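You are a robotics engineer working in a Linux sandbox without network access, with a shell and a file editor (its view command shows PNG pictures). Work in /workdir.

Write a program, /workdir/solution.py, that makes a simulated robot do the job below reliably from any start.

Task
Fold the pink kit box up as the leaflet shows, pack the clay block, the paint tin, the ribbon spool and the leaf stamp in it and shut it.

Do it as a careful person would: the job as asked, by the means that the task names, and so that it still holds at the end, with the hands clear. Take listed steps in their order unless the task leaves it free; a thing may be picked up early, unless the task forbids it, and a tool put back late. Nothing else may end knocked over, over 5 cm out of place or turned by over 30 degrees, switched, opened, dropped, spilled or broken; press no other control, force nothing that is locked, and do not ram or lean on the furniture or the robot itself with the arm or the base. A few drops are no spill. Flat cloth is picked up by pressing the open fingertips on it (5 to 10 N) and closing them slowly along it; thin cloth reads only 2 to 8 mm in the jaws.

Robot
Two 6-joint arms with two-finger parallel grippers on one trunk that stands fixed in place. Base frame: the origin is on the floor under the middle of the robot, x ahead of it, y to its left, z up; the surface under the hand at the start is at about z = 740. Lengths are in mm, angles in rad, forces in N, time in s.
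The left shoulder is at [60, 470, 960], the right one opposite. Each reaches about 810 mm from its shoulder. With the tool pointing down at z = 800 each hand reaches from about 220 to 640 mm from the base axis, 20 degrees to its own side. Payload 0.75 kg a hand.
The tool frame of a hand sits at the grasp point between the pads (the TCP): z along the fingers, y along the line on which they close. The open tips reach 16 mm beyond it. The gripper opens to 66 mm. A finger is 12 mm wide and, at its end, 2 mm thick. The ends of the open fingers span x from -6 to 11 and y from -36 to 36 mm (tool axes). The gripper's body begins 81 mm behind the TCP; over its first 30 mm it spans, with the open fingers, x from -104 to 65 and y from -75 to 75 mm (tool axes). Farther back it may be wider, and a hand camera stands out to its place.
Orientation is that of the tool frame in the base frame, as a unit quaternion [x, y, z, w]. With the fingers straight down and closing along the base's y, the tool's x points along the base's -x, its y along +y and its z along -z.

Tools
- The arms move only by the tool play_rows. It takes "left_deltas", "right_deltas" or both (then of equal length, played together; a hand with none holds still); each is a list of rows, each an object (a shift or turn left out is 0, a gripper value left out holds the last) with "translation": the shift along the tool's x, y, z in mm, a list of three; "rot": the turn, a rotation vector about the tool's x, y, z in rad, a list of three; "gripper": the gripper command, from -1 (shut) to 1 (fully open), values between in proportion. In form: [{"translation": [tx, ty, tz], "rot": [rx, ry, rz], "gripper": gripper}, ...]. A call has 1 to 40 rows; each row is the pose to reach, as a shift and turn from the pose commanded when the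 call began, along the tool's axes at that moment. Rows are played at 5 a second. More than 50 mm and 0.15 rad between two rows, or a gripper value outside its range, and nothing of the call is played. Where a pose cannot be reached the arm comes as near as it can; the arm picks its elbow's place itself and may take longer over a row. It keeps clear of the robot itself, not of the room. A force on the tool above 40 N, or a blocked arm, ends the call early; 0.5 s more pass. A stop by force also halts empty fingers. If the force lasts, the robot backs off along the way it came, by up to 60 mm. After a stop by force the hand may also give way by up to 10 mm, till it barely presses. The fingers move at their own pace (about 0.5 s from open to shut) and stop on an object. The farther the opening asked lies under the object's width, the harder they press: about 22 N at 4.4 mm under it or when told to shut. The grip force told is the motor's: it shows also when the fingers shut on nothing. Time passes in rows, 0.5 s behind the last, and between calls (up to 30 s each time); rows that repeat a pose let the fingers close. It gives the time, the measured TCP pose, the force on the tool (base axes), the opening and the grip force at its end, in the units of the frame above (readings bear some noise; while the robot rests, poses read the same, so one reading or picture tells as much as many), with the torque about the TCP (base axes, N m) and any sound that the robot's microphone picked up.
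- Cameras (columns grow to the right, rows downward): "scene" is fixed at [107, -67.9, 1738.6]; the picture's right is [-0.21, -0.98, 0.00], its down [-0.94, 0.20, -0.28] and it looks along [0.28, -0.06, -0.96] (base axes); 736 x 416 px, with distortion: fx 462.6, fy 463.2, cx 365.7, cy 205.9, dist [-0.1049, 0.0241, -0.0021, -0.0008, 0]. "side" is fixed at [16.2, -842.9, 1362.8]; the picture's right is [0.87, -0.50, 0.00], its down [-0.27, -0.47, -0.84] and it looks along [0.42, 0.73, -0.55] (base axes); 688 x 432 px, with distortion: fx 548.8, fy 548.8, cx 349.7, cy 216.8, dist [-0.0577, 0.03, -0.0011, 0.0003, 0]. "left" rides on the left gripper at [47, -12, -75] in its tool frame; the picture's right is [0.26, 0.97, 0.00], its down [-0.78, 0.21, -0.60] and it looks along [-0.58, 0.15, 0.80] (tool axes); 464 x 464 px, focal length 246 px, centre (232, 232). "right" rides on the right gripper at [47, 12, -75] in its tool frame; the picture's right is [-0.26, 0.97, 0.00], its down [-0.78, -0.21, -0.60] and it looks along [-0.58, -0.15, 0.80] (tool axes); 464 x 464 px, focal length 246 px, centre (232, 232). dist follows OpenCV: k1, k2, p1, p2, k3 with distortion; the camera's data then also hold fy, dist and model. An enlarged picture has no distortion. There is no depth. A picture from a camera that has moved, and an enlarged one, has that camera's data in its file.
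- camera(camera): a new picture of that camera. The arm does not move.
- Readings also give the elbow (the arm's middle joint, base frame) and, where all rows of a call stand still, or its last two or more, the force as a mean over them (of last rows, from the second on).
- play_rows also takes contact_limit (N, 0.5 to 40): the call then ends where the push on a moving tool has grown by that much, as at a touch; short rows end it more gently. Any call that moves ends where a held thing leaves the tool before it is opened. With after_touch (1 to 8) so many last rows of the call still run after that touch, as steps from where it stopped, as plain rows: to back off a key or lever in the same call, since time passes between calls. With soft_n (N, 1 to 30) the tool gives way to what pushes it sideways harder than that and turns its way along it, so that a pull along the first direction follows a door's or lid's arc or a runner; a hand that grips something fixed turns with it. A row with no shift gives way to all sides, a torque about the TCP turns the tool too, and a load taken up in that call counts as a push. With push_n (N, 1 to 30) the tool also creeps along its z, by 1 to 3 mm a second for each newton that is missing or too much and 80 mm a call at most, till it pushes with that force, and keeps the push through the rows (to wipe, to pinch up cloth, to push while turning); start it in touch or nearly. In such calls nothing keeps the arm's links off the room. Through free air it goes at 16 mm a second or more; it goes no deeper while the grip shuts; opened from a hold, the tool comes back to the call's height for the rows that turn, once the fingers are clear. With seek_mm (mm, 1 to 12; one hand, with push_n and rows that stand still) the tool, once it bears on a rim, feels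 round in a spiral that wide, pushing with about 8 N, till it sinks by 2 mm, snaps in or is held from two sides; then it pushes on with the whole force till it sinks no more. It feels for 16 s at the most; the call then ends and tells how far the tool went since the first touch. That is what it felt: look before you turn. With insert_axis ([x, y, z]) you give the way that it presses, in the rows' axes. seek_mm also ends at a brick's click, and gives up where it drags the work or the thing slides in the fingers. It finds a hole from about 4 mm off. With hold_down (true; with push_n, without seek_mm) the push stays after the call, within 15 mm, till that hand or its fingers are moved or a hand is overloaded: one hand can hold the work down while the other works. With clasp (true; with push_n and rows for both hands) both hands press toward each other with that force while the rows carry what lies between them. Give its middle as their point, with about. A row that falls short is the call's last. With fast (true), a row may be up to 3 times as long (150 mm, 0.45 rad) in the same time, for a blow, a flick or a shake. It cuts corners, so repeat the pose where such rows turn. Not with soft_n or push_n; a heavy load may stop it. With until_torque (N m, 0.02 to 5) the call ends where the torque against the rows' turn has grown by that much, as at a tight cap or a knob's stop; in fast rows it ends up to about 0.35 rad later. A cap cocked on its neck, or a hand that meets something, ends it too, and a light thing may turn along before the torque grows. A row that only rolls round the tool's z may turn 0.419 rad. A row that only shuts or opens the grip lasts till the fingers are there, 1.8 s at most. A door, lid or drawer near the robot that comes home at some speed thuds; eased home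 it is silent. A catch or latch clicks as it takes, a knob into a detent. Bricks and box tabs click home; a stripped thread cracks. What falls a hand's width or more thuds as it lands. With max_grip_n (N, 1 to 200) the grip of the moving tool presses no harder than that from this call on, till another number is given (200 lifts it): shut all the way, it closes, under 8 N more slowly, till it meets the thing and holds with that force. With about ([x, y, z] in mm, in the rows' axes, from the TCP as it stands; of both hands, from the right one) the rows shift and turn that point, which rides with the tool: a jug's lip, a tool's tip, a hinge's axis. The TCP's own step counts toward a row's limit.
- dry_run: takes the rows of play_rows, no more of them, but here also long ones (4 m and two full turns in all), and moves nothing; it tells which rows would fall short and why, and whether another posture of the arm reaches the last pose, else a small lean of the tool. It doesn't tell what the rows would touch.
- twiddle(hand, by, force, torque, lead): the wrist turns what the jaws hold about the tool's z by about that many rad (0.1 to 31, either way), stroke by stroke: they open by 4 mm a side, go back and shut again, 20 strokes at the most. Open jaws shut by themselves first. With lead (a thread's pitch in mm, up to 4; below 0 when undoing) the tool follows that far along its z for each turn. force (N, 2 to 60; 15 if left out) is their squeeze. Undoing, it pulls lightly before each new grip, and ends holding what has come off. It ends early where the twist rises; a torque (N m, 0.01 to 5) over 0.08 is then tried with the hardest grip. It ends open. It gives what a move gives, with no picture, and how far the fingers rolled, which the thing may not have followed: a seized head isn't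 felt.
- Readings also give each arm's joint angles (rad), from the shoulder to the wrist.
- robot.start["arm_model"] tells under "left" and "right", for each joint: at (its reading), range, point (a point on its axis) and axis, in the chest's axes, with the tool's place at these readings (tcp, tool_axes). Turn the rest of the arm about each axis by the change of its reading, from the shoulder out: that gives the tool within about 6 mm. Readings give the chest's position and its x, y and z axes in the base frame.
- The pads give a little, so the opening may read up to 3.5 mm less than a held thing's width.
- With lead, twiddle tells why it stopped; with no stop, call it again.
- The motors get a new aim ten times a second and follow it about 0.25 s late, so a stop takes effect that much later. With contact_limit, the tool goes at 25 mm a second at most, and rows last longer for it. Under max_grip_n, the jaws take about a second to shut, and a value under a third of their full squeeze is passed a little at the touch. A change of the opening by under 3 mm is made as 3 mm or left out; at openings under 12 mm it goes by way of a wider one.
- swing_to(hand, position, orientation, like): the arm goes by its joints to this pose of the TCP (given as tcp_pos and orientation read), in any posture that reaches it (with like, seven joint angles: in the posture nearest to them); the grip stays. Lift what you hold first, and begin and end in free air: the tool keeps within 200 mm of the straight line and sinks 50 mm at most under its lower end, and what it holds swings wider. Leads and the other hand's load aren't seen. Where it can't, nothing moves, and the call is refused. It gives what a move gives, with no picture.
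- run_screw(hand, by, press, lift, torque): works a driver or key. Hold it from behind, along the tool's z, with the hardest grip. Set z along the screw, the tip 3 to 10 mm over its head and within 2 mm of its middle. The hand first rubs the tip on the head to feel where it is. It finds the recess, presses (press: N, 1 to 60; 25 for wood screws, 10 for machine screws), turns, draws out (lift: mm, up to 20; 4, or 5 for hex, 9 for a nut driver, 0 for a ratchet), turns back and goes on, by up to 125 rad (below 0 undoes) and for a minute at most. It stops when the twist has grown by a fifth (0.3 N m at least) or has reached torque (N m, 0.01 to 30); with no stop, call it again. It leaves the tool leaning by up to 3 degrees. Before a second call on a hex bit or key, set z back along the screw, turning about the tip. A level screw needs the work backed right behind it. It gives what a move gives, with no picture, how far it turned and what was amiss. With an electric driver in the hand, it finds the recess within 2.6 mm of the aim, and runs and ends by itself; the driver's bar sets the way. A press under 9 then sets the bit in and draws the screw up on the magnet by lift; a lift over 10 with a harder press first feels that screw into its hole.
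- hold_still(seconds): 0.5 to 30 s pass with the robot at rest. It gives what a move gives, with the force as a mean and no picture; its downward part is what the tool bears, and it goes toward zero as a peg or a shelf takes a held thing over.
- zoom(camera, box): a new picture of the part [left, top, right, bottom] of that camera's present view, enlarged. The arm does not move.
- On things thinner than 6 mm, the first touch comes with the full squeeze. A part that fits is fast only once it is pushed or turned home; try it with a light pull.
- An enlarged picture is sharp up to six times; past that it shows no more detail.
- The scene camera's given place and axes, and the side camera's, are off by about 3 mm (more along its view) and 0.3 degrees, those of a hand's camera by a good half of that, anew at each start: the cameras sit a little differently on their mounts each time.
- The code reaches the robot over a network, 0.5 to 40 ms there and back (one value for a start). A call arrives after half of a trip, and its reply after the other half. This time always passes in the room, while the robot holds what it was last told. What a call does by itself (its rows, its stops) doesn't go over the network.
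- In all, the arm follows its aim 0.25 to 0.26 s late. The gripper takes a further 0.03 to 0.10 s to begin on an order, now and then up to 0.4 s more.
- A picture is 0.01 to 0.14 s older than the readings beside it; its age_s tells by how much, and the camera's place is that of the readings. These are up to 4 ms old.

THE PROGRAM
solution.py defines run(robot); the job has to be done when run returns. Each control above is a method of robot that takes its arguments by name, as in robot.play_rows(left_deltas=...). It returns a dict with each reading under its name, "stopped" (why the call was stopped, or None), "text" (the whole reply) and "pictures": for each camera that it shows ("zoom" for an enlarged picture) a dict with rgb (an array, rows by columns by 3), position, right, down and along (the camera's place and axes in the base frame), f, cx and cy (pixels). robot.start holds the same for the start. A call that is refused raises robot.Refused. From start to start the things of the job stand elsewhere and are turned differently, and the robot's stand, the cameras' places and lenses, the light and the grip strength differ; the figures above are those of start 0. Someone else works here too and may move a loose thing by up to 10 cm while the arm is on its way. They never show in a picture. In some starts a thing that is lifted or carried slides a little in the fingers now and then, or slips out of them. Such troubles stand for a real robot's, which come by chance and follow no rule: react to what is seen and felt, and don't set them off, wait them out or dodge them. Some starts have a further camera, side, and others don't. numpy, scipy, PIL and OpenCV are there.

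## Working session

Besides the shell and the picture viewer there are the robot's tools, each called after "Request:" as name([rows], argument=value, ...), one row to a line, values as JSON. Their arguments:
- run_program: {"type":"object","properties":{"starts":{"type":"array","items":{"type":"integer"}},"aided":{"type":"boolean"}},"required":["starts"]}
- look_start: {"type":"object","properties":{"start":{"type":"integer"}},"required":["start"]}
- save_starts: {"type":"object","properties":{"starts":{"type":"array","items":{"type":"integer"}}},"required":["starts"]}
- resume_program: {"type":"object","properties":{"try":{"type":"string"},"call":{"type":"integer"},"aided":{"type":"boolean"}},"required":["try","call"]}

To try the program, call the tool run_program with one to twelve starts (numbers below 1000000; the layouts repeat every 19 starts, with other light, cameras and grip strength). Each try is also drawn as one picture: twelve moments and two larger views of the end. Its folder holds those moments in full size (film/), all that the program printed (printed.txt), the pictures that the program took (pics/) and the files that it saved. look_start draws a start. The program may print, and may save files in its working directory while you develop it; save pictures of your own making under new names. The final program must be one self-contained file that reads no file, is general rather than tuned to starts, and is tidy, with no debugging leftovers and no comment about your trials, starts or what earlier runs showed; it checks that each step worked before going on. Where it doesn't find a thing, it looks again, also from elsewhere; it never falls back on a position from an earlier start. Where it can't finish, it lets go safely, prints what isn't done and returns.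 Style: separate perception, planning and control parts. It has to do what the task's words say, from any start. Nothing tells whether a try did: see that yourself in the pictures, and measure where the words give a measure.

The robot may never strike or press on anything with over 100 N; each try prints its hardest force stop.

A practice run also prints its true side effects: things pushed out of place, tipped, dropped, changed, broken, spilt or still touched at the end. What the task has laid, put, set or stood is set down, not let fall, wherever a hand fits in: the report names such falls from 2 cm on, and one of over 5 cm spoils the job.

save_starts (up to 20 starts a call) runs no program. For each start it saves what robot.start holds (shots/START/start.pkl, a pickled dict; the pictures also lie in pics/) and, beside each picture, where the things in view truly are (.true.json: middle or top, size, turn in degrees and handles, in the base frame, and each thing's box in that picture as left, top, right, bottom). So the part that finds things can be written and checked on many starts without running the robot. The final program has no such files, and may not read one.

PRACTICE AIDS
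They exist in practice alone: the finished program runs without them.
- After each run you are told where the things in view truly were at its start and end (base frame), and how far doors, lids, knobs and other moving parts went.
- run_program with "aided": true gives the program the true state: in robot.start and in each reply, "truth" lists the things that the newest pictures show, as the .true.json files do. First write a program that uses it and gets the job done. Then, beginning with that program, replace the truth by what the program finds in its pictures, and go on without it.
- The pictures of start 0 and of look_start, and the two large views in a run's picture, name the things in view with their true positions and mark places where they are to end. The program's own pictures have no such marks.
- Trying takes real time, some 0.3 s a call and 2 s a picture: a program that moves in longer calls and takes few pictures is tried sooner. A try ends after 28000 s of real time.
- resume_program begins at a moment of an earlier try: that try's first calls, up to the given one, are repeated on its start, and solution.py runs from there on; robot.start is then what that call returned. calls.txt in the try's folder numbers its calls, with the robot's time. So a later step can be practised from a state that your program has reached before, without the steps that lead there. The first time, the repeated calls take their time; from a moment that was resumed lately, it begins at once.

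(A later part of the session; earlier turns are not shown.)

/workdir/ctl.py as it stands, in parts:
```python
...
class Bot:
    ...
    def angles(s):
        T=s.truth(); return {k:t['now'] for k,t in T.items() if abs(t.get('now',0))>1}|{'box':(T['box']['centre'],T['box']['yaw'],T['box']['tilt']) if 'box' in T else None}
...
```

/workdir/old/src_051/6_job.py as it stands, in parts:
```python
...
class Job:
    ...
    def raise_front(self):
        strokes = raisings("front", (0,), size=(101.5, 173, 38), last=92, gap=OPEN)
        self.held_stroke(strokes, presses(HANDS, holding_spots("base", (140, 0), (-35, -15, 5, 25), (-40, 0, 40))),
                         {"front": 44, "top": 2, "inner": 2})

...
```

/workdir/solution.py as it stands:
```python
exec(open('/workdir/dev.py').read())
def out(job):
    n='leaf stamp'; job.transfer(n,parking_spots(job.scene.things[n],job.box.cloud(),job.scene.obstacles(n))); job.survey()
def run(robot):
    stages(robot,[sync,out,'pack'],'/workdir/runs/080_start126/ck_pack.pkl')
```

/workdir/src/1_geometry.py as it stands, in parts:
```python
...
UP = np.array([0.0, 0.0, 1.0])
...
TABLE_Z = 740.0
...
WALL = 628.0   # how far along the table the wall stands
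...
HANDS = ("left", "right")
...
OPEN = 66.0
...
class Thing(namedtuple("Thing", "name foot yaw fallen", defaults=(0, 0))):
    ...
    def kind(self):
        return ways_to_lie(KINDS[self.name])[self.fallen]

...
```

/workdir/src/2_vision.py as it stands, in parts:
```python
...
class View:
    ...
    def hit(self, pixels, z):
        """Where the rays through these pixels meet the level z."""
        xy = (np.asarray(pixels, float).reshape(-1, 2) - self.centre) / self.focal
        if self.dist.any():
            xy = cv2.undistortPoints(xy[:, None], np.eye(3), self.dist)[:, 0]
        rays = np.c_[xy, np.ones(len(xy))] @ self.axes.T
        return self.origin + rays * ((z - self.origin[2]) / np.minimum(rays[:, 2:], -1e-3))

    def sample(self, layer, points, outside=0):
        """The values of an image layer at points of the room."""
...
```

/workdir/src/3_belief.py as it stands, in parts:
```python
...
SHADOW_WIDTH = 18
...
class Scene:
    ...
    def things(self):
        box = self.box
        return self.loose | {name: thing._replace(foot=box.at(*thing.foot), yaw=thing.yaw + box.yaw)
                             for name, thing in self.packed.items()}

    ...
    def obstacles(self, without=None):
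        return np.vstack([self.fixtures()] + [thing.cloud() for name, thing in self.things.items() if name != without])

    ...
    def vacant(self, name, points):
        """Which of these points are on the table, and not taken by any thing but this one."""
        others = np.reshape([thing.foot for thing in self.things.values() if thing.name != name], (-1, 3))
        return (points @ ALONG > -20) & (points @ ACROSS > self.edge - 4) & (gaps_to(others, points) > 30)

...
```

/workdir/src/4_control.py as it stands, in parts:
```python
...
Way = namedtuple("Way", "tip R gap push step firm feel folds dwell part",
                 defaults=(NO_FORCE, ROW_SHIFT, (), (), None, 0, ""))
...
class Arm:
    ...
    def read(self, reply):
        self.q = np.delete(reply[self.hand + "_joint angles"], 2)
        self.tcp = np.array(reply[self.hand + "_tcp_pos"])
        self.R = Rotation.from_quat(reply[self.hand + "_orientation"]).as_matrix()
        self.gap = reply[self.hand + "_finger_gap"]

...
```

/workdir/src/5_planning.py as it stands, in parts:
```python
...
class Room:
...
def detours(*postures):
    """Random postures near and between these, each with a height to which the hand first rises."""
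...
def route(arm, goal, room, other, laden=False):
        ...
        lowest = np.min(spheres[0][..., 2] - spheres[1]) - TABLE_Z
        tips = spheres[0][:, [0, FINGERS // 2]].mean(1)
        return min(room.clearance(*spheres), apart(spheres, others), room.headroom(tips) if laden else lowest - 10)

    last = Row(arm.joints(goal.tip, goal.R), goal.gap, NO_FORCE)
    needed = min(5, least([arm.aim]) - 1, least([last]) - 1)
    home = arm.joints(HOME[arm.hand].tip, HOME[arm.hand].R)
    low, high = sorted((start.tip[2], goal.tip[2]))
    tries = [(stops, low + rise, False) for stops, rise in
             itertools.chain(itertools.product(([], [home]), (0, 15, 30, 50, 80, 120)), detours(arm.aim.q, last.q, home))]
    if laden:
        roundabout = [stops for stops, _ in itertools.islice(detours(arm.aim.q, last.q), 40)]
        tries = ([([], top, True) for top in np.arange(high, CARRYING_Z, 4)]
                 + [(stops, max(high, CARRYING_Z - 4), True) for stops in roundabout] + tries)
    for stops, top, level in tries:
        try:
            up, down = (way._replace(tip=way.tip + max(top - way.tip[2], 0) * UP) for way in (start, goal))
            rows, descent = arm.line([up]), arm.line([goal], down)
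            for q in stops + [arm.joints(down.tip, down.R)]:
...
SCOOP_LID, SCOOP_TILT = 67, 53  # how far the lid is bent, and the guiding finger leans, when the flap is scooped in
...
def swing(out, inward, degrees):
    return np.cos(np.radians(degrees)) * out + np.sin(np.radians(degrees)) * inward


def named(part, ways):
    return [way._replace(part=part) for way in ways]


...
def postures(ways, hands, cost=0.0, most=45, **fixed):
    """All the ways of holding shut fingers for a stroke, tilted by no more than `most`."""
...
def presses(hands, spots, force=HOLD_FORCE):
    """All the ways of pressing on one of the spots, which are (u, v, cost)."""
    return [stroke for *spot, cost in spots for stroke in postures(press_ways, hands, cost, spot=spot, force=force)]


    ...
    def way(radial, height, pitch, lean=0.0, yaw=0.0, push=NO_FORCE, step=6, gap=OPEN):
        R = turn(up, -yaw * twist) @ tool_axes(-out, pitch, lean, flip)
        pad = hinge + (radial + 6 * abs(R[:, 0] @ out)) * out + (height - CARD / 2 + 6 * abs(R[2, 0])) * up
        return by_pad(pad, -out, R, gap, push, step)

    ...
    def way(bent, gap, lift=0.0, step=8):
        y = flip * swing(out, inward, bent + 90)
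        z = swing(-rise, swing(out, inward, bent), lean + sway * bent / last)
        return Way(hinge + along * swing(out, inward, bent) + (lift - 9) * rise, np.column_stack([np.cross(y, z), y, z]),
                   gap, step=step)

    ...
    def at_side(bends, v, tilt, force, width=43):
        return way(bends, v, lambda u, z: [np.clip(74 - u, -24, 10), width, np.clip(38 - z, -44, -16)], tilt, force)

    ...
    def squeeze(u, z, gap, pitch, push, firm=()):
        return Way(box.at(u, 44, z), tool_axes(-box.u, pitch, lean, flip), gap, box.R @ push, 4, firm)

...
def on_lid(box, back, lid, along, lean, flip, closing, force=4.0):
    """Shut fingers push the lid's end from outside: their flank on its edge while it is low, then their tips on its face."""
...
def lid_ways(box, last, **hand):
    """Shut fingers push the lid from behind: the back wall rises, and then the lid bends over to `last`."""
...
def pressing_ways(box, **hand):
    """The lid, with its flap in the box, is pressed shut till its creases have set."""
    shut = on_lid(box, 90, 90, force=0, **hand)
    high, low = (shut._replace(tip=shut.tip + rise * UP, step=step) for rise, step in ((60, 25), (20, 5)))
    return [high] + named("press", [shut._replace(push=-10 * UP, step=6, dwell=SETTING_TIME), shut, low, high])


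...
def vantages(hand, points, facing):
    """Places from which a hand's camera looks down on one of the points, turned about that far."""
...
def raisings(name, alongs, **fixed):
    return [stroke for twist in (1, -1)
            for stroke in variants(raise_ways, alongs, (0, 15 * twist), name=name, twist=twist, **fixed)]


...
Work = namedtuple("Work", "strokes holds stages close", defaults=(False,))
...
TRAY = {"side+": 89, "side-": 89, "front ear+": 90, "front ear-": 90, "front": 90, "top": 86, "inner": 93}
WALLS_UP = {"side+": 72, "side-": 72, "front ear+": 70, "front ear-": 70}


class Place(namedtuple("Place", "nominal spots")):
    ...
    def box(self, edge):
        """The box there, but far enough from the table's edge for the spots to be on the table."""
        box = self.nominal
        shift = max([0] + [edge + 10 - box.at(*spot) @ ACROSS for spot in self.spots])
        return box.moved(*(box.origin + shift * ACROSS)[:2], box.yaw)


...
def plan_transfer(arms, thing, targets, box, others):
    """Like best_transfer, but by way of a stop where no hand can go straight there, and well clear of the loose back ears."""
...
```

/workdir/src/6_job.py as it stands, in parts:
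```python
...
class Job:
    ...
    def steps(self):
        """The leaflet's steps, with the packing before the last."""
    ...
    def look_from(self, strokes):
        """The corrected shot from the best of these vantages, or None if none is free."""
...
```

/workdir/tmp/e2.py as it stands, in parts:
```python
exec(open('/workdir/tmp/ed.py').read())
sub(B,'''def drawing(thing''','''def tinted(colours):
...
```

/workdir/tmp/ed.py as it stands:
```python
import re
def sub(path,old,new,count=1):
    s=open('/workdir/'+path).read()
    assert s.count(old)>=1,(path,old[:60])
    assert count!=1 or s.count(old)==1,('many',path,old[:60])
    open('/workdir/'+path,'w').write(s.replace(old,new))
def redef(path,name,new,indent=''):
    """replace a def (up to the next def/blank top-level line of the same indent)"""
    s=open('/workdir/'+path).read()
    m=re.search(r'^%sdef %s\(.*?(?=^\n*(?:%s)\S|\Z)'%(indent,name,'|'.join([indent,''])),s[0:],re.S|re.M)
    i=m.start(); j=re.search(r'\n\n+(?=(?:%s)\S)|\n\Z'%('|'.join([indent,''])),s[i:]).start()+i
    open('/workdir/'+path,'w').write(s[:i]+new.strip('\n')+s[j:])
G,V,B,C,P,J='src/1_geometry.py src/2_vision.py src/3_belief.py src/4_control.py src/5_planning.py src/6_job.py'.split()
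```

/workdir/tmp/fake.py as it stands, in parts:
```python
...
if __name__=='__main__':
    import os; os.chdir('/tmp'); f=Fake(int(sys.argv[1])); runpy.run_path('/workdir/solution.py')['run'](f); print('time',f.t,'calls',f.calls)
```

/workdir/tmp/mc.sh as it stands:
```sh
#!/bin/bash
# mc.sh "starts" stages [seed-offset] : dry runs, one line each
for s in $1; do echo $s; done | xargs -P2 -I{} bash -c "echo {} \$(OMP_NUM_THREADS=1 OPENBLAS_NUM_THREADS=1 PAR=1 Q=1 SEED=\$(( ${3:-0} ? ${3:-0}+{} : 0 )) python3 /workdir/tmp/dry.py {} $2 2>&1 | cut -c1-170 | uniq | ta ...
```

```bash
cd /workdir && cat > tmp/build.sh <<'E'
#!/bin/bash
cd /workdir; cat src/[1-6]*.py > solution.py
python3 - <<'P'
import ast,re,collections
s=open('/workdir/solution.py').read(); t=ast.parse(s)
words=collections.Counter(re.findall(r'\w+',re.sub(r'#.*|""".*?"""','',s)))
defs=[n.name for n in ast.walk(t) if isinstance(n,(ast.FunctionDef,ast.ClassDef))]+[x.id for n in ast.walk(t) if isinstance(n,ast.Assign) for g in n.targets for x in ast.walk(g) if isinstance(x,ast.Name)]+[a.asname or a.name for n in ast.walk(t) if isinstance(n,(ast.Import,ast.ImportFrom)) for a in n.names]
print('unused',sorted({d for d in defs if words[d]<2}))
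for f in ast.walk(t):
    if isinstance(f,ast.FunctionDef):
        used={x.id for x in ast.walk(f) if isinstance(x,ast.Name) and isinstance(x.ctx,ast.Load)}
        un=[a.arg for a in f.args.args if a.arg not in used]+[x.id for x in ast.walk(f) if isinstance(x,ast.Name) and isinstance(x.ctx,ast.Store) and x.id not in used]
        un=[u for u in un if u not in('_','self')]
        if un: print(f.name,un)
L=s.split('\n'); print(len(L),'lines; over 120:',sum(len(l)>120 for l in L),'max',max(map(len,L)))
P
E
chmod +x tmp/build.sh; tmp/build.sh; sed -n 1,59p src/2_vision.py; awk 'length>120{print FILENAME":"FNR": "$0}' src/*.py | sed 's/src\///'
```

```text
unused ['hit', 'run']
2387 lines; over 120: 29 max 143

# ====================================================================== perception


class View:
    """A picture with its camera, and the pixels sorted into pink card and green table."""

    def __init__(self, picture):
        self.rgb = picture["rgb"]
        self.origin = np.array(picture["position"], float)
        self.axes = np.column_stack([picture["right"], picture["down"], picture["along"]])
        self.focal = np.array([picture["f"], picture.get("fy") or picture["f"]])
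        self.centre = np.array([picture["cx"], picture["cy"]])
        self.dist = np.zeros(5) if picture.get("dist") is None else np.array(picture["dist"], float)
        self.smooth = cv2.GaussianBlur(self.rgb.astype(np.float32), (0, 0), 0.9)
        red, green, blue = np.moveaxis(np.log(self.smooth + 3), 2, 0)
        magenta, bright = red + blue - 2 * green, self.smooth.max(2)
        self.pink = (magenta > 0.17) & (red - green > 0.2) & (bright > 50)
        self.green = (magenta < -0.14) & (red - green < 0.06) & (blue - green < -0.05) & (bright > 30)
        if self.green.any():
            self.pink &= blue - green > np.median((blue - green)[self.green]) - 0.02

    def hide(self, points):
        """Count the pixels of a convex body neither as card nor as table."""
        covered = np.zeros(self.pink.shape, np.uint8)
        cv2.fillConvexPoly(covered, cv2.convexHull(np.round(self.project(points)).astype(np.int32)), 1)
        self.pink, self.green = self.pink & (covered == 0), self.green & (covered == 0)

    def shifted(self, pivot, error):
        """The same picture with its camera moved by an error: a shift, and a turn about the pivot."""
        view, R = copy.copy(self), spin(error[3:])
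        view.origin, view.axes = pivot + error[:3] + R @ (self.origin - pivot), R @ self.axes
        return view

    def project(self, points):
        d = (np.asarray(points) - self.origin) @ self.axes
        xy = d[..., :2] / np.maximum(d[..., 2:], 1.0)
        if self.dist.any():
            k1, k2, p1, p2, k3 = self.dist
            x, y = xy[..., 0], xy[..., 1]
            r2 = np.minimum(x * x + y * y, 1.2)
            g = 1 + r2 * (k1 + r2 * (k2 + r2 * k3))
            xy = np.stack([x * g + 2 * p1 * x * y + p2 * (r2 + 2 * x * x),
                           y * g + p1 * (r2 + 2 * y * y) + 2 * p2 * x * y], -1)
        return self.centre + self.focal * xy

    def depth(self, points):
        return (np.asarray(points) - self.origin) @ self.axes[:, 2]

    def hit(self, pixels, z):
        """Where the rays through these pixels meet the level z."""
        xy = (np.asarray(pixels, float).reshape(-1, 2) - self.centre) / self.focal
        if self.dist.any():
            xy = cv2.undistortPoints(xy[:, None], np.eye(3), self.dist)[:, 0]
        rays = np.c_[xy, np.ones(len(xy))] @ self.axes.T
        return self.origin + rays * ((z - self.origin[2]) / np.minimum(rays[:, 2:], -1e-3))

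    def sample(self, layer, points, outside=0):
        """The values of an image layer at points of the room."""
1_geometry.py:144: FINGER_HULL = np.array([(x, y, z) for xs, ys, z in (((-5, 11), (-2, 4), 18), ((-28, 28), (-2, 27), -47), ((-28, 28), (-2, 27), -62))
2_vision.py:118:         cv2.fillPoly(mask, [np.round((loop - 0.5) * 16).astype(np.int32) for loop in loops if len(loop) > 2], 1, shift=4)
3_belief.py:41:     light, share = (cv2.GaussianBlur(np.float32(layer), (0, 0), SHADOW_WIDTH * view.focal[0] / (view.origin[2] - TABLE_Z))
3_belief.py:79:     """The best likeness of a thing within reach of its place, and how like it is. vacant(points) tells where it can lie."""
3_belief.py:116:     return np.array([on_table(along, across, 2) for along in np.arange(0, WALL, 6) for across in edge + 3 - np.arange(0, 60, 8)])
4_control.py:194:             count = next((i + 1 for i, way in enumerate(ways) if way.firm or way.feel or way.folds or way.dwell), len(ways))
4_control.py:210:                 beyond, held_at = beyond + direction * np.clip((arm.tip - last.tip - beyond) @ direction, 0, 7), bracing.tip
5_planning.py:113:              itertools.chain(itertools.product(([], [home]), (0, 15, 30, 50, 80, 120)), detours(arm.aim.q, last.q, home))]
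5_planning.py:136: LIFTED_REST, BACK_REST = 14, 24  # where the back wall comes to rest under the lid's weight, once lifted and once upright
5_planning.py:220:     ways += [down, way(width, 0, 4, 0, 6, edge + planted, 3), way(width, 0, 4, 0, 6, edge + planted * 0.7)._replace(feel=(-out,))]
5_planning.py:297:         return Way(hinge + along * swing(out, inward, bent) + (lift - 9) * rise, np.column_stack([np.cross(y, z), y, z]),
5_planning.py:379:     first, *rising = [at_side((bent, top, inner, lever), 71, along, force) for bent in np.r_[front, steps(front, 84, 10)]]
5_planning.py:397:             + named("release", [squeeze(88, 6, gap, 0, (0, 0, -down)) for gap, down in ((0, 22), (0, 22), (0, 12), (24, 6))]))
5_planning.py:401:     """Shut fingers press on top of the rolled wall and then on its inner edge, which drives the tabs into their slots."""
5_planning.py:434:     return ([way(first, 30, 50), way(first, 30), way(first, 0)] + [way(bent, 0) for bent in np.r_[first, steps(first, last, 6)]]
5_planning.py:440:     """Shut fingers push the lid's end from outside: their flank on its edge while it is low, then their tips on its face."""
5_planning.py:468:     """The lid is bent over till its flap hangs before the front wall, then on till it is in the box, and pressed shut."""
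5_planning.py:469:     return (named("over", lid_ways(box, 50, **hand)) + named("near", [on_lid(box, 90, bent, **hand) for bent in (50, 58, SCOOP_LID)])
5_planning.py:470:             + named("in", [on_lid(box, 90, bent, **hand) for bent in steps(SCOOP_LID, 84, 4)]) + pressing_ways(box, **hand)[1:])
5_planning.py:555:     return Work(raisings("front", (0,), size=(101.5, 173, 38), last=92, gap=OPEN), presses(HANDS, spots), [{"front": 44}])
5_planning.py:576:     strokes = [stroke for v in (-20, 20) for stroke in postures(flatten_ways, ["right"], spot=(-195, v), force=HOLD_FORCE)]
5_planning.py:626:     Place(box_on_table(282, 295, 60, TRAY | {"back ear+": 92, "back ear-": 92, "wing+": 88, "wing-": 88, "flap": 76}), []))
5_planning.py:678:     spots = {hand: [(u, v, rank) for rank, (panel, u, v) in enumerate(SLIDE_SPOTS[hand]) if panel in flat] for hand in HANDS}
5_planning.py:704:     return [Way(tip + rise * UP, R, gap), Way(tip + (thing.kind.size[2] + 2) * UP, R, gap, step=20, firm=(R[:, 1],)), Way(tip, R, gap, step=8)]
5_planning.py:757:     """Like best_transfer, but by way of a stop where no hand can go straight there, and well clear of the loose back ears."""
5_planning.py:792:     """Places on the bare table or the middle of the flat card: those nearest to both shoulders, then some near the thing."""
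6_job.py:111:         return [name for name, angle in self.box.angles.items() if angle > 25 and name not in locked and "ear" not in name]
6_job.py:144:             view = self.look_from([stroke for facing in range(-135, 136, 45) for stroke in vantages(hand, [point], facing)])
6_job.py:209:         take, grip, target = plan_transfer(self.arms, self.scene.things[name], targets, self.box, self.scene.obstacles(name))
```

```bash
cd /workdir && cp -r src old/src_082 && python3 - <<'E'
exec(open('/workdir/tmp/ed.py').read())
sub(G,'''FINGER_HULL = np.array([(x, y, z) for xs, ys, z in (((-5, 11), (-2, 4), 18), ((-28, 28), (-2, 27), -47), ((-28, 28), (-2, 27), -62))
                        for x in xs for y in ys], float)''','''FINGER_SECTIONS = (((-5, 11), (-2, 4), 18), ((-28, 28), (-2, 27), -47), ((-28, 28), (-2, 27), -62))
FINGER_HULL = np.array([(x, y, z) for xs, ys, z in FINGER_SECTIONS for x in xs for y in ys], float)''')
s=open(V).read(); i=s.index('    def hit('); j=s.index('    def sample('); open(V,'w').write(s[:i]+s[j:])
sub(V,'''        cv2.fillPoly(mask, [np.round((loop - 0.5) * 16).astype(np.int32) for loop in loops if len(loop) > 2], 1, shift=4)''',
'''        corners = [np.round((loop - 0.5) * 16).astype(np.int32) for loop in loops if len(loop) > 2]
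        cv2.fillPoly(mask, corners, 1, shift=4)''')
sub(B,'''    light, share = (cv2.GaussianBlur(np.float32(layer), (0, 0), SHADOW_WIDTH * view.focal[0] / (view.origin[2] - TABLE_Z))
''','''    width = SHADOW_WIDTH * view.focal[0] / (view.origin[2] - TABLE_Z)
    light, share = (cv2.GaussianBlur(np.float32(layer), (0, 0), width)
''')
sub(B,'''"""The best likeness of a thing within reach of its place, and how like it is. vacant(points) tells where it can lie."""''',
'''"""The best likeness of a thing within reach of its place, and how like it is.

    vacant(points) tells where it can lie.
    """''')
sub(B,'''for along in np.arange(0, WALL, 6) for across in edge''','''for along in np.arange(0, WALL, 6)
                     for across in edge''')
sub(C,'''            count = next((i + 1 for i, way in enumerate(ways) if way.firm or way.feel or way.folds or way.dwell), len(ways))
''','''            pauses = (i + 1 for i, way in enumerate(ways) if way.firm or way.feel or way.folds or way.dwell)
            count = next(pauses, len(ways))
''')
sub(C,'''                beyond, held_at = beyond + direction * np.clip((arm.tip - last.tip - beyond) @ direction, 0, 7), bracing.tip
''','''                beyond = beyond + direction * np.clip((arm.tip - last.tip - beyond) @ direction, 0, 7)
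                held_at = bracing.tip
''')
sub(P,'''    tries = [(stops, low + rise, False) for stops, rise in
             itertools.chain(itertools.product(([], [home]), (0, 15, 30, 50, 80, 120)), detours(arm.aim.q, last.q, home))]
''','''    plain = list(itertools.product(([], [home]), (0, 15, 30, 50, 80, 120)))
    tries = [(stops, low + rise, False) for stops, rise in plain + list(detours(arm.aim.q, last.q, home))]
''')
sub(P,"# where the back wall comes to rest under the lid's weight, once lifted and once upright","# where the back wall rests under the lid's weight, once lifted and once upright")
sub(P,'''    ways += [down, way(width, 0, 4, 0, 6, edge + planted, 3), way(width, 0, 4, 0, 6, edge + planted * 0.7)._replace(feel=(-out,))]
''','''    ways += [down, way(width, 0, 4, 0, 6, edge + planted, 3),
             way(width, 0, 4, 0, 6, edge + planted * 0.7)._replace(feel=(-out,))]
''')
sub(P,'''        return Way(hinge + along * swing(out, inward, bent) + (lift - 9) * rise, np.column_stack([np.cross(y, z), y, z]),
                   gap, step=step)''','''        tip = hinge + along * swing(out, inward, bent) + (lift - 9) * rise
        return Way(tip, np.column_stack([np.cross(y, z), y, z]), gap, step=step)''')
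sub(P,'''    first, *rising = [at_side((bent, top, inner, lever), 71, along, force) for bent''','''    first, *rising = [at_side((bent, top, inner, lever), 71, along, force)
                      for bent''')
sub(P,'''[squeeze(88, 6, gap, 0, (0, 0, -down)) for gap, down''','''[squeeze(88, 6, gap, 0, (0, 0, -down))
                                for gap, down''')
sub(P,"Shut fingers press on top of the rolled wall and then on its inner edge, which drives the tabs into their slots.","Shut fingers press on the rolled wall's top and then on its inner edge, which drives the tabs home.")
sub(P,'''way(first, 0)] + [way(bent, 0) for bent in np.r_[first, steps(first, last, 6)]]''','''way(first, 0)]
            + [way(bent, 0) for bent in np.r_[first, steps(first, last, 6)]]''')
sub(P,"Shut fingers push the lid's end from outside: their flank on its edge while it is low, then their tips on its face.","Shut fingers push the lid's end: with their flank on its edge while it is low, then with their tips on it.")
sub(P,"The lid is bent over till its flap hangs before the front wall, then on till it is in the box, and pressed shut.","The lid is bent over till its flap hangs before the front wall, on till that is in, and pressed shut.")
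sub(P,'''    return (named("over", lid_ways(box, 50, **hand)) + named("near", [on_lid(box, 90, bent, **hand) for bent in (50, 58, SCOOP_LID)])
            + named("in", [on_lid(box, 90, bent, **hand) for bent in steps(SCOOP_LID, 84, 4)]) + pressing_ways(box, **hand)[1:])''',
'''    return (named("over", lid_ways(box, 50, **hand))
            + named("near", [on_lid(box, 90, bent, **hand) for bent in (50, 58, SCOOP_LID)])
            + named("in", [on_lid(box, 90, bent, **hand) for bent in steps(SCOOP_LID, 84, 4)])
            + pressing_ways(box, **hand)[1:])''')
sub(P,'''    return Work(raisings("front", (0,), size=(101.5, 173, 38), last=92, gap=OPEN), presses(HANDS, spots), [{"front": 44}])''',
'''    strokes = raisings("front", (0,), size=(101.5, 173, 38), last=92, gap=OPEN)
    return Work(strokes, presses(HANDS, spots), [{"front": 44}])''')
sub(P,'''for v in (-20, 20) for stroke in postures(flatten_ways''','''for v in (-20, 20)
               for stroke in postures(flatten_ways''')
sub(P,'''TRAY | {"back ear+": 92, "back ear-": 92, "wing+": 88, "wing-": 88, "flap": 76}), []))''','''FOLDED), []))''')
sub(P,'''"front ear+": 70, "front ear-": 70}
''','''"front ear+": 70, "front ear-": 70}
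FOLDED = TRAY | {"back ear+": 92, "back ear-": 92, "wing+": 88, "wing-": 88, "flap": 76}
''')
sub(P,'''if panel in flat] for hand in HANDS}''','''if panel in flat]
             for hand in HANDS}''')
sub(P,'''    return [Way(tip + rise * UP, R, gap), Way(tip + (thing.kind.size[2] + 2) * UP, R, gap, step=20, firm=(R[:, 1],)), Way(tip, R, gap, step=8)]''',
'''    close = Way(tip + (thing.kind.size[2] + 2) * UP, R, gap, step=20, firm=(R[:, 1],))
    return [Way(tip + rise * UP, R, gap), close, Way(tip, R, gap, step=8)]''')
sub(P,"Like best_transfer, but by way of a stop where no hand can go straight there, and well clear of the loose back ears.","Like best_transfer, but well clear of the back ears, and by way of a stop if no hand can go straight there.")
sub(P,"Places on the bare table or the middle of the flat card: those nearest to both shoulders, then some near the thing.","Places on the bare table or amid the flat card: those nearest to both shoulders, then some near the thing.")
sub(J,'''        return [name for name, angle in self.box.angles.items() if angle > 25 and''','''        return [name for name, angle in self.box.angles.items()
                if angle > 25 and''')
sub(J,'''            view = self.look_from([stroke for facing in range(-135, 136, 45) for stroke in vantages(hand, [point], facing)])''',
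'''            view = self.look_from([stroke for facing in range(-135, 136, 45)
                                   for stroke in vantages(hand, [point], facing)])''')
sub(J,'''        take, grip, target = plan_transfer(self.arms, self.scene.things[name], targets, self.box, self.scene.obstacles(name))
''','''        others = self.scene.obstacles(name)
        take, grip, target = plan_transfer(self.arms, self.scene.things[name], targets, self.box, others)
''')
E
tmp/build.sh; tmp/mc.sh "5 8" side-..press 3
```

```text
unused ['run']
2401 lines; over 120: 0 max 120
5 finished|
8 finished|
```

```bash
cd /workdir && cat tmp/build.sh && bash tmp/build.sh && wc solution.py && md5sum solution.py && ls runs | tail -5
```

```text
#!/bin/bash
cd /workdir; cat src/[1-6]*.py > solution.py
python3 - <<'P'
import ast,re,collections
s=open('/workdir/solution.py').read(); t=ast.parse(s)
words=collections.Counter(re.findall(r'\w+',re.sub(r'#.*|""".*?"""','',s)))
defs=[n.name for n in ast.walk(t) if isinstance(n,(ast.FunctionDef,ast.ClassDef))]+[x.id for n in ast.walk(t) if isinstance(n,ast.Assign) for g in n.targets for x in ast.walk(g) if isinstance(x,ast.Name)]+[a.asname or a.name for n in ast.walk(t) if isinstance(n,(ast.Import,ast.ImportFrom)) for a in n.names]
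print('unused',sorted({d for d in defs if words[d]<2}))
for f in ast.walk(t):
    if isinstance(f,ast.FunctionDef):
        used={x.id for x in ast.walk(f) if isinstance(x,ast.Name) and isinstance(x.ctx,ast.Load)}
        un=[a.arg for a in f.args.args if a.arg not in used]+[x.id for x in ast.walk(f) if isinstance(x,ast.Name) and isinstance(x.ctx,ast.Store) and x.id not in used]
        un=[u for u in un if u not in('_','self')]
        if un: print(f.name,un)
L=s.split('\n'); print(len(L),'lines; over 120:',sum(len(l)>120 for l in L),'max',max(map(len,L)))
P
unused ['run']
2401 lines; over 120: 0 max 120
  2400  14877 117965 solution.py
8b9e28c8e6e9416027ee6b24821df8a4  solution.py
080_start129
080_start131
080_start132
081_start126
082_start126
```

Request:
run_program(starts=[133,134,135,136,137,138,139,140,141,142,143,144], aided=false)

```text
start 133: the program ran to its end; ended at 1139 s after 437 calls; force stops 1, the hardest at 40 N; side effects: none; picture: runs/083_start133/film.png
truly, at the start (base frame, mm): pink kit box middle [307.0, -155.0, 741.0], turned 125.0 degrees; clay block middle [428.0, 95.0, 749.0], turned -58.0 degrees; pink kit box inside top [306.0, -156.0, 743.0], turned 125.0 degrees; paint tin middle [523.0, 59.0, 749.0], turned -125.0 degrees; ribbon spool middle [555.0, -169.0, 749.0], turned -138.0 degrees; leaf stamp middle [591.0, -82.0, 749.0], turned -108.0 degrees; pink kit box right front ear middle [339.0, 3.0, 741.0], turned to -0.0 degrees (shut 90.0, open 0.0); pink kit box left side middle [371.0, -245.0, 741.0], turned to 0.0 degrees (shut 90.0, open 0.0); pink kit box left front ear middle [467.0, -177.0, 741.0], turned to -0.0 degrees (shut 90.0, open 0.0); pink kit box front wall middle [402.0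, -88.0, 741.0], turned to -0.0 degrees (shut 90.0, open 0.0); pink kit box wall top middle [424.0, -72.0, 741.0], turned to -0.0 degrees (shut 90.0, open 0.0); pink kit box inner wall middle [446.0, -56.0, 741.0], turned to 0.0 degrees (shut 90.0, open 0.0); pink kit box left back ear middle [277.0, -312.0, 741.0], turned to 0.0 degrees (shut 90.0, open 0.0); pink kit box right side middle [243.0, -65.0, 741.0], turned to 0.0 degrees (shut 90.0, open 0.0); pink kit box back wall middle [213.0, -222.0, 741.0], turned to -0.0 degrees (shut 90.0, open 0.0); leaflet middle [588.0, -376.0, 873.0], turned -126.0 degrees
truly, at the end (base frame, mm): pink kit box middle [413.0, -9.0, 741.0], turned 150.0 degrees; clay block middle [396.0, 26.0, 752.0], turned 151.0 degrees; pink kit box inside top [412.0, -10.0, 743.0], turned 150.0 degrees; paint tin middle [421.0, -52.0, 752.0], turned 175.0 degrees; ribbon spool middle [555.0, -169.0, 749.0], turned -138.0 degrees; leaf stamp middle [591.0, -82.0, 749.0], turned -108.0 degrees; pink kit box lid flap middle [262.0, -273.0, 819.0], turned to 75.2 degrees (shut 90.0, open 0.0); pink kit box right front ear middle [407.0, 97.0, 766.0], turned to 89.6 degrees (shut 90.0, open 0.0); pink kit box left lid wing middle [375.0, -240.0, 796.0], turned to 90.1 degrees (shut 90.0, open 0.0); pink kit box lid middle [303.0, -201.0, 777.0], turned to -1.5 degrees (shut 90.0, open 0.0); pink kit box wall top middle [457.0, 68.0, 790.0], turned to 88.2 degrees (shut 90.0, open 0.0); pink kit box right lid wing middle [234.0, -159.0, 796.0], turned to 92.8 degrees (shut 90.0, open 0.0); pink kit box front wall middle [459.0, 71.0, 766.0], turned to 89.4 degrees (shut 90.0, open 0.0); pink kit box right side middle [338.0, 34.0, 766.0],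 turned to 89.1 degrees (shut 90.0, open 0.0); pink kit box inner wall middle [455.0, 65.0, 766.0], turned to 90.9 degrees (shut 90.0, open 0.0); pink kit box left front ear middle [507.0, 40.0, 766.0], turned to 89.6 degrees (shut 90.0, open 0.0)
truly, parts that move: pink kit box right front ear turns from 90 (shut) to 0 (open) degrees: -0 at the start, -0 to 96.4 on the way, 89.6 at the end; pink kit box left side turns from 90 (shut) to 0 (open) degrees: 0 at the start, 0 to 134.8 on the way, 89.1 at the end; pink kit box left front ear turns from 90 (shut) to 0 (open) degrees: -0 at the start, -1.7 to 95.7 on the way, 89.6 at the end; pink kit box front wall turns from 90 (shut) to 0 (open) degrees: -0 at the start, -0.1 to 92.6 on the way, 89.4 at the end; pink kit box wall top turns from 90 (shut) to 0 (open) degrees: -0 at the start, -0 to 98.3 on the way, 88.2 at the end; pink kit box inner wall turns from 90 (shut) to 0 (open) degrees: 0 at the start, 0 to 107.5 on the way, 90.9 at the end; pink kit box left back ear turns from 90 (shut) to 0 (open) degrees: 0 at the start, -1.7 to 172 on the way, 93.1 at the end; pink kit box right side turns from 90 (shut) to 0 (open) degrees: 0 at the start, 0 to 130.8 on the way, 89.1 at the end
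folding the left-hand wing: a move ended early: stopped in row 1 (left hand): the force on the tool passed its limit at 40 N (the readings are from after the stop); the commanded pose is now the measured one
packing the things: the ribbon spool is not where it was seen
packing the things: the ribbon spool is not where it was seen
packing the things: the ribbon spool is not where it was seen
packing the things: the ribbon spool is not where it was seen
packing the things: the ribbon spool is not where it was seen
packing the things: the ribbon spool is not where it was seen
packing the things: the ribbon spool is not where it was seen
packing the things: the ribbon spool is not where it was seen
packing the things: the ribbon spool is not where it was seen
packing the things: the ribbon spool is not where it was seen
packing the things: the ribbon spool is not where it was seen
packing the things: the ribbon spool is not where it was seen
Stopped: packing the things did not work. Not done: packing the things, shutting the lid, pressing the lid down.

start 134: the program ran to its end; ended at 1082 s after 429 calls; force stops 0; side effects: none; picture: runs/083_start134/film.png
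truly, at the start (base frame, mm): pink kit box middle [297.0, -95.0, 741.0], turned 149.0 degrees; clay block middle [437.0, 120.0, 749.0], turned -75.0 degrees; pink kit box inside top [296.0, -96.0, 743.0], turned 149.0 degrees; paint tin middle [510.0, 2.0, 749.0], turned -108.0 degrees; ribbon spool middle [503.0, -209.0, 749.0], turned -155.0 degrees; leaf stamp middle [590.0, -127.0, 749.0], turned -83.0 degrees; leaflet middle [444.0, -499.0, 873.0], turned -137.0 degrees; pink kit box inner wall middle [385.0, 50.0, 741.0], turned to 0.0 degrees (shut 90.0, open 0.0); pink kit box wall top middle [371.0, 27.0, 741.0], turned to -0.0 degrees (shut 90.0, open 0.0); pink kit box front wall middle [357.0, 4.0, 741.0], turned to -0.0 degrees (shut 90.0, open 0.0); pink kit box right front ear middle [263.0, 63.0, 741.0], turned to -0.0 degrees (shut 90.0, open 0.0); pink kit box left back ear middle [331.0, -251.0, 741.0], turned to 0.0 degrees (shut 90.0, open 0.0); pink kit box left front ear middle [452.0, -52.0, 741.0], turned to -0.0 degrees (shut 90.0, open 0.0); pink kit box left side middle [391.0, -152.0, 741.0], turned to 0.0 degrees (shut 90.0, open 0.0); pink kit box right side middle [202.0, -37.0, 741.0], turned to 0.0 degrees (shut 90.0, open 0.0); pink kit box left lid wing middle [263.0, -343.0, 741.0], turned to 0.0 degrees (shut 90.0, open 0.0)
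truly, at the end (base frame, mm): pink kit box middle [420.0, 0.0, 741.0], turned 158.0 degrees; clay block middle [400.0, 34.0, 752.0], turned -22.0 degrees; pink kit box inside top [420.0, -2.0, 743.0], turned 158.0 degrees; paint tin middle [432.0, -51.0, 752.0], turned -102.0 degrees; ribbon spool middle [372.0, -36.0, 752.0], turned -145.0 degrees; leaf stamp middle [469.0, 11.0, 752.0], turned -82.0 degrees; pink kit box right front ear middle [400.0, 104.0, 766.0], turned to 89.6 degrees (shut 90.0, open 0.0); leaflet middle [444.0, -499.0, 873.0], turned -137.0 degrees; pink kit box wall top middle [454.0, 82.0, 789.0], turned to 91.0 degrees (shut 90.0, open 0.0); pink kit box front wall middle [455.0, 85.0, 766.0], turned to 89.4 degrees (shut 90.0, open 0.0); pink kit box lid flap middle [450.0, 74.0, 772.0], turned to 87.7 degrees (shut 90.0, open 0.0); pink kit box inner wall middle [452.0, 78.0, 766.0], turned to 88.1 degrees (shut 90.0, open 0.0); pink kit box right side middle [340.0, 33.0, 766.0], turned to 89.5 degrees (shut 90.0, open 0.0); pink kit box right lid wing middle [343.0, 27.0, 772.0], turned to 90.2 degrees (shut 90.0, open 0.0); pink kit box left front ear middle [507.0, 60.0, 766.0], turned to 89.6 degrees (shut 90.0, open 0.0); pink kit box lid middle [418.0, -7.0, 790.0], turned to 91.9 degrees (shut 90.0, open 0.0)
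truly, parts that move: pink kit box inner wall turns from 90 (shut) to 0 (open) degrees: 0 at the start, 0 to 107.3 on the way, 88.1 at the end; pink kit box wall top turns from 90 (shut) to 0 (open) degrees: -0 at the start, -0 to 98.3 on the way, 91 at the end; pink kit box front wall turns from 90 (shut) to 0 (open) degrees: -0 at the start, -0.1 to 90.9 on the way, 89.4 at the end; pink kit box right front ear turns from 90 (shut) to 0 (open) degrees: -0 at the start, -0.1 to 91.3 on the way, 89.6 at the end; pink kit box left back ear turns from 90 (shut) to 0 (open) degrees: 0 at the start, -2.3 to 172 on the way, 93.3 at the end; pink kit box left front ear turns from 90 (shut) to 0 (open) degrees: -0 at the start, -2.3 to 91.2 on the way, 89.6 at the end; pink kit box left side turns from 90 (shut) to 0 (open) degrees: 0 at the start, 0 to 136.1 on the way, 89.5 at the end; pink kit box right side turns from 90 (shut) to 0 (open) degrees: 0 at the start, 0 to 131.1 on the way, 89.5 at the end
The box is folded, packed and shut.

start 135: the program ran to its end; ended at 1087 s after 451 calls; force stops 0; side effects: none; picture: runs/083_start135/film.png
truly, at the start (base frame, mm): pink kit box middle [280.0, -105.0, 741.0], turned 140.0 degrees; clay block middle [487.0, 77.0, 749.0], turned -50.0 degrees; pink kit box inside top [279.0, -106.0, 743.0], turned 140.0 degrees; paint tin middle [531.0, -36.0, 749.0], turned -168.0 degrees; ribbon spool middle [426.0, -257.0, 749.0], turned -105.0 degrees; leaf stamp middle [599.0, -121.0, 749.0], turned -129.0 degrees; pink kit box wall top middle [372.0, 5.0, 741.0], turned to -0.0 degrees (shut 90.0, open 0.0); pink kit box inner wall middle [390.0, 25.0, 741.0], turned to 0.0 degrees (shut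 90.0, open 0.0); pink kit box front wall middle [354.0, -16.0, 741.0], turned to -0.0 degrees (shut 90.0, open 0.0); pink kit box right front ear middle [271.0, 56.0, 741.0], turned to -0.0 degrees (shut 90.0, open 0.0); pink kit box left front ear middle [440.0, -86.0, 741.0], turned to -0.0 degrees (shut 90.0, open 0.0); pink kit box left side middle [364.0, -176.0, 741.0], turned to 0.0 degrees (shut 90.0, open 0.0); pink kit box right side middle [195.0, -33.0, 741.0], turned to 0.0 degrees (shut 90.0, open 0.0); pink kit box left back ear middle [290.0, -264.0, 741.0], turned to 0.0 degrees (shut 90.0, open 0.0); pink kit box back wall middle [205.0, -193.0, 741.0], turned to -0.0 degrees (shut 90.0, open 0.0); pink kit box left lid wing middle [209.0, -345.0, 741.0], turned to 0.0 degrees (shut 90.0, open 0.0)
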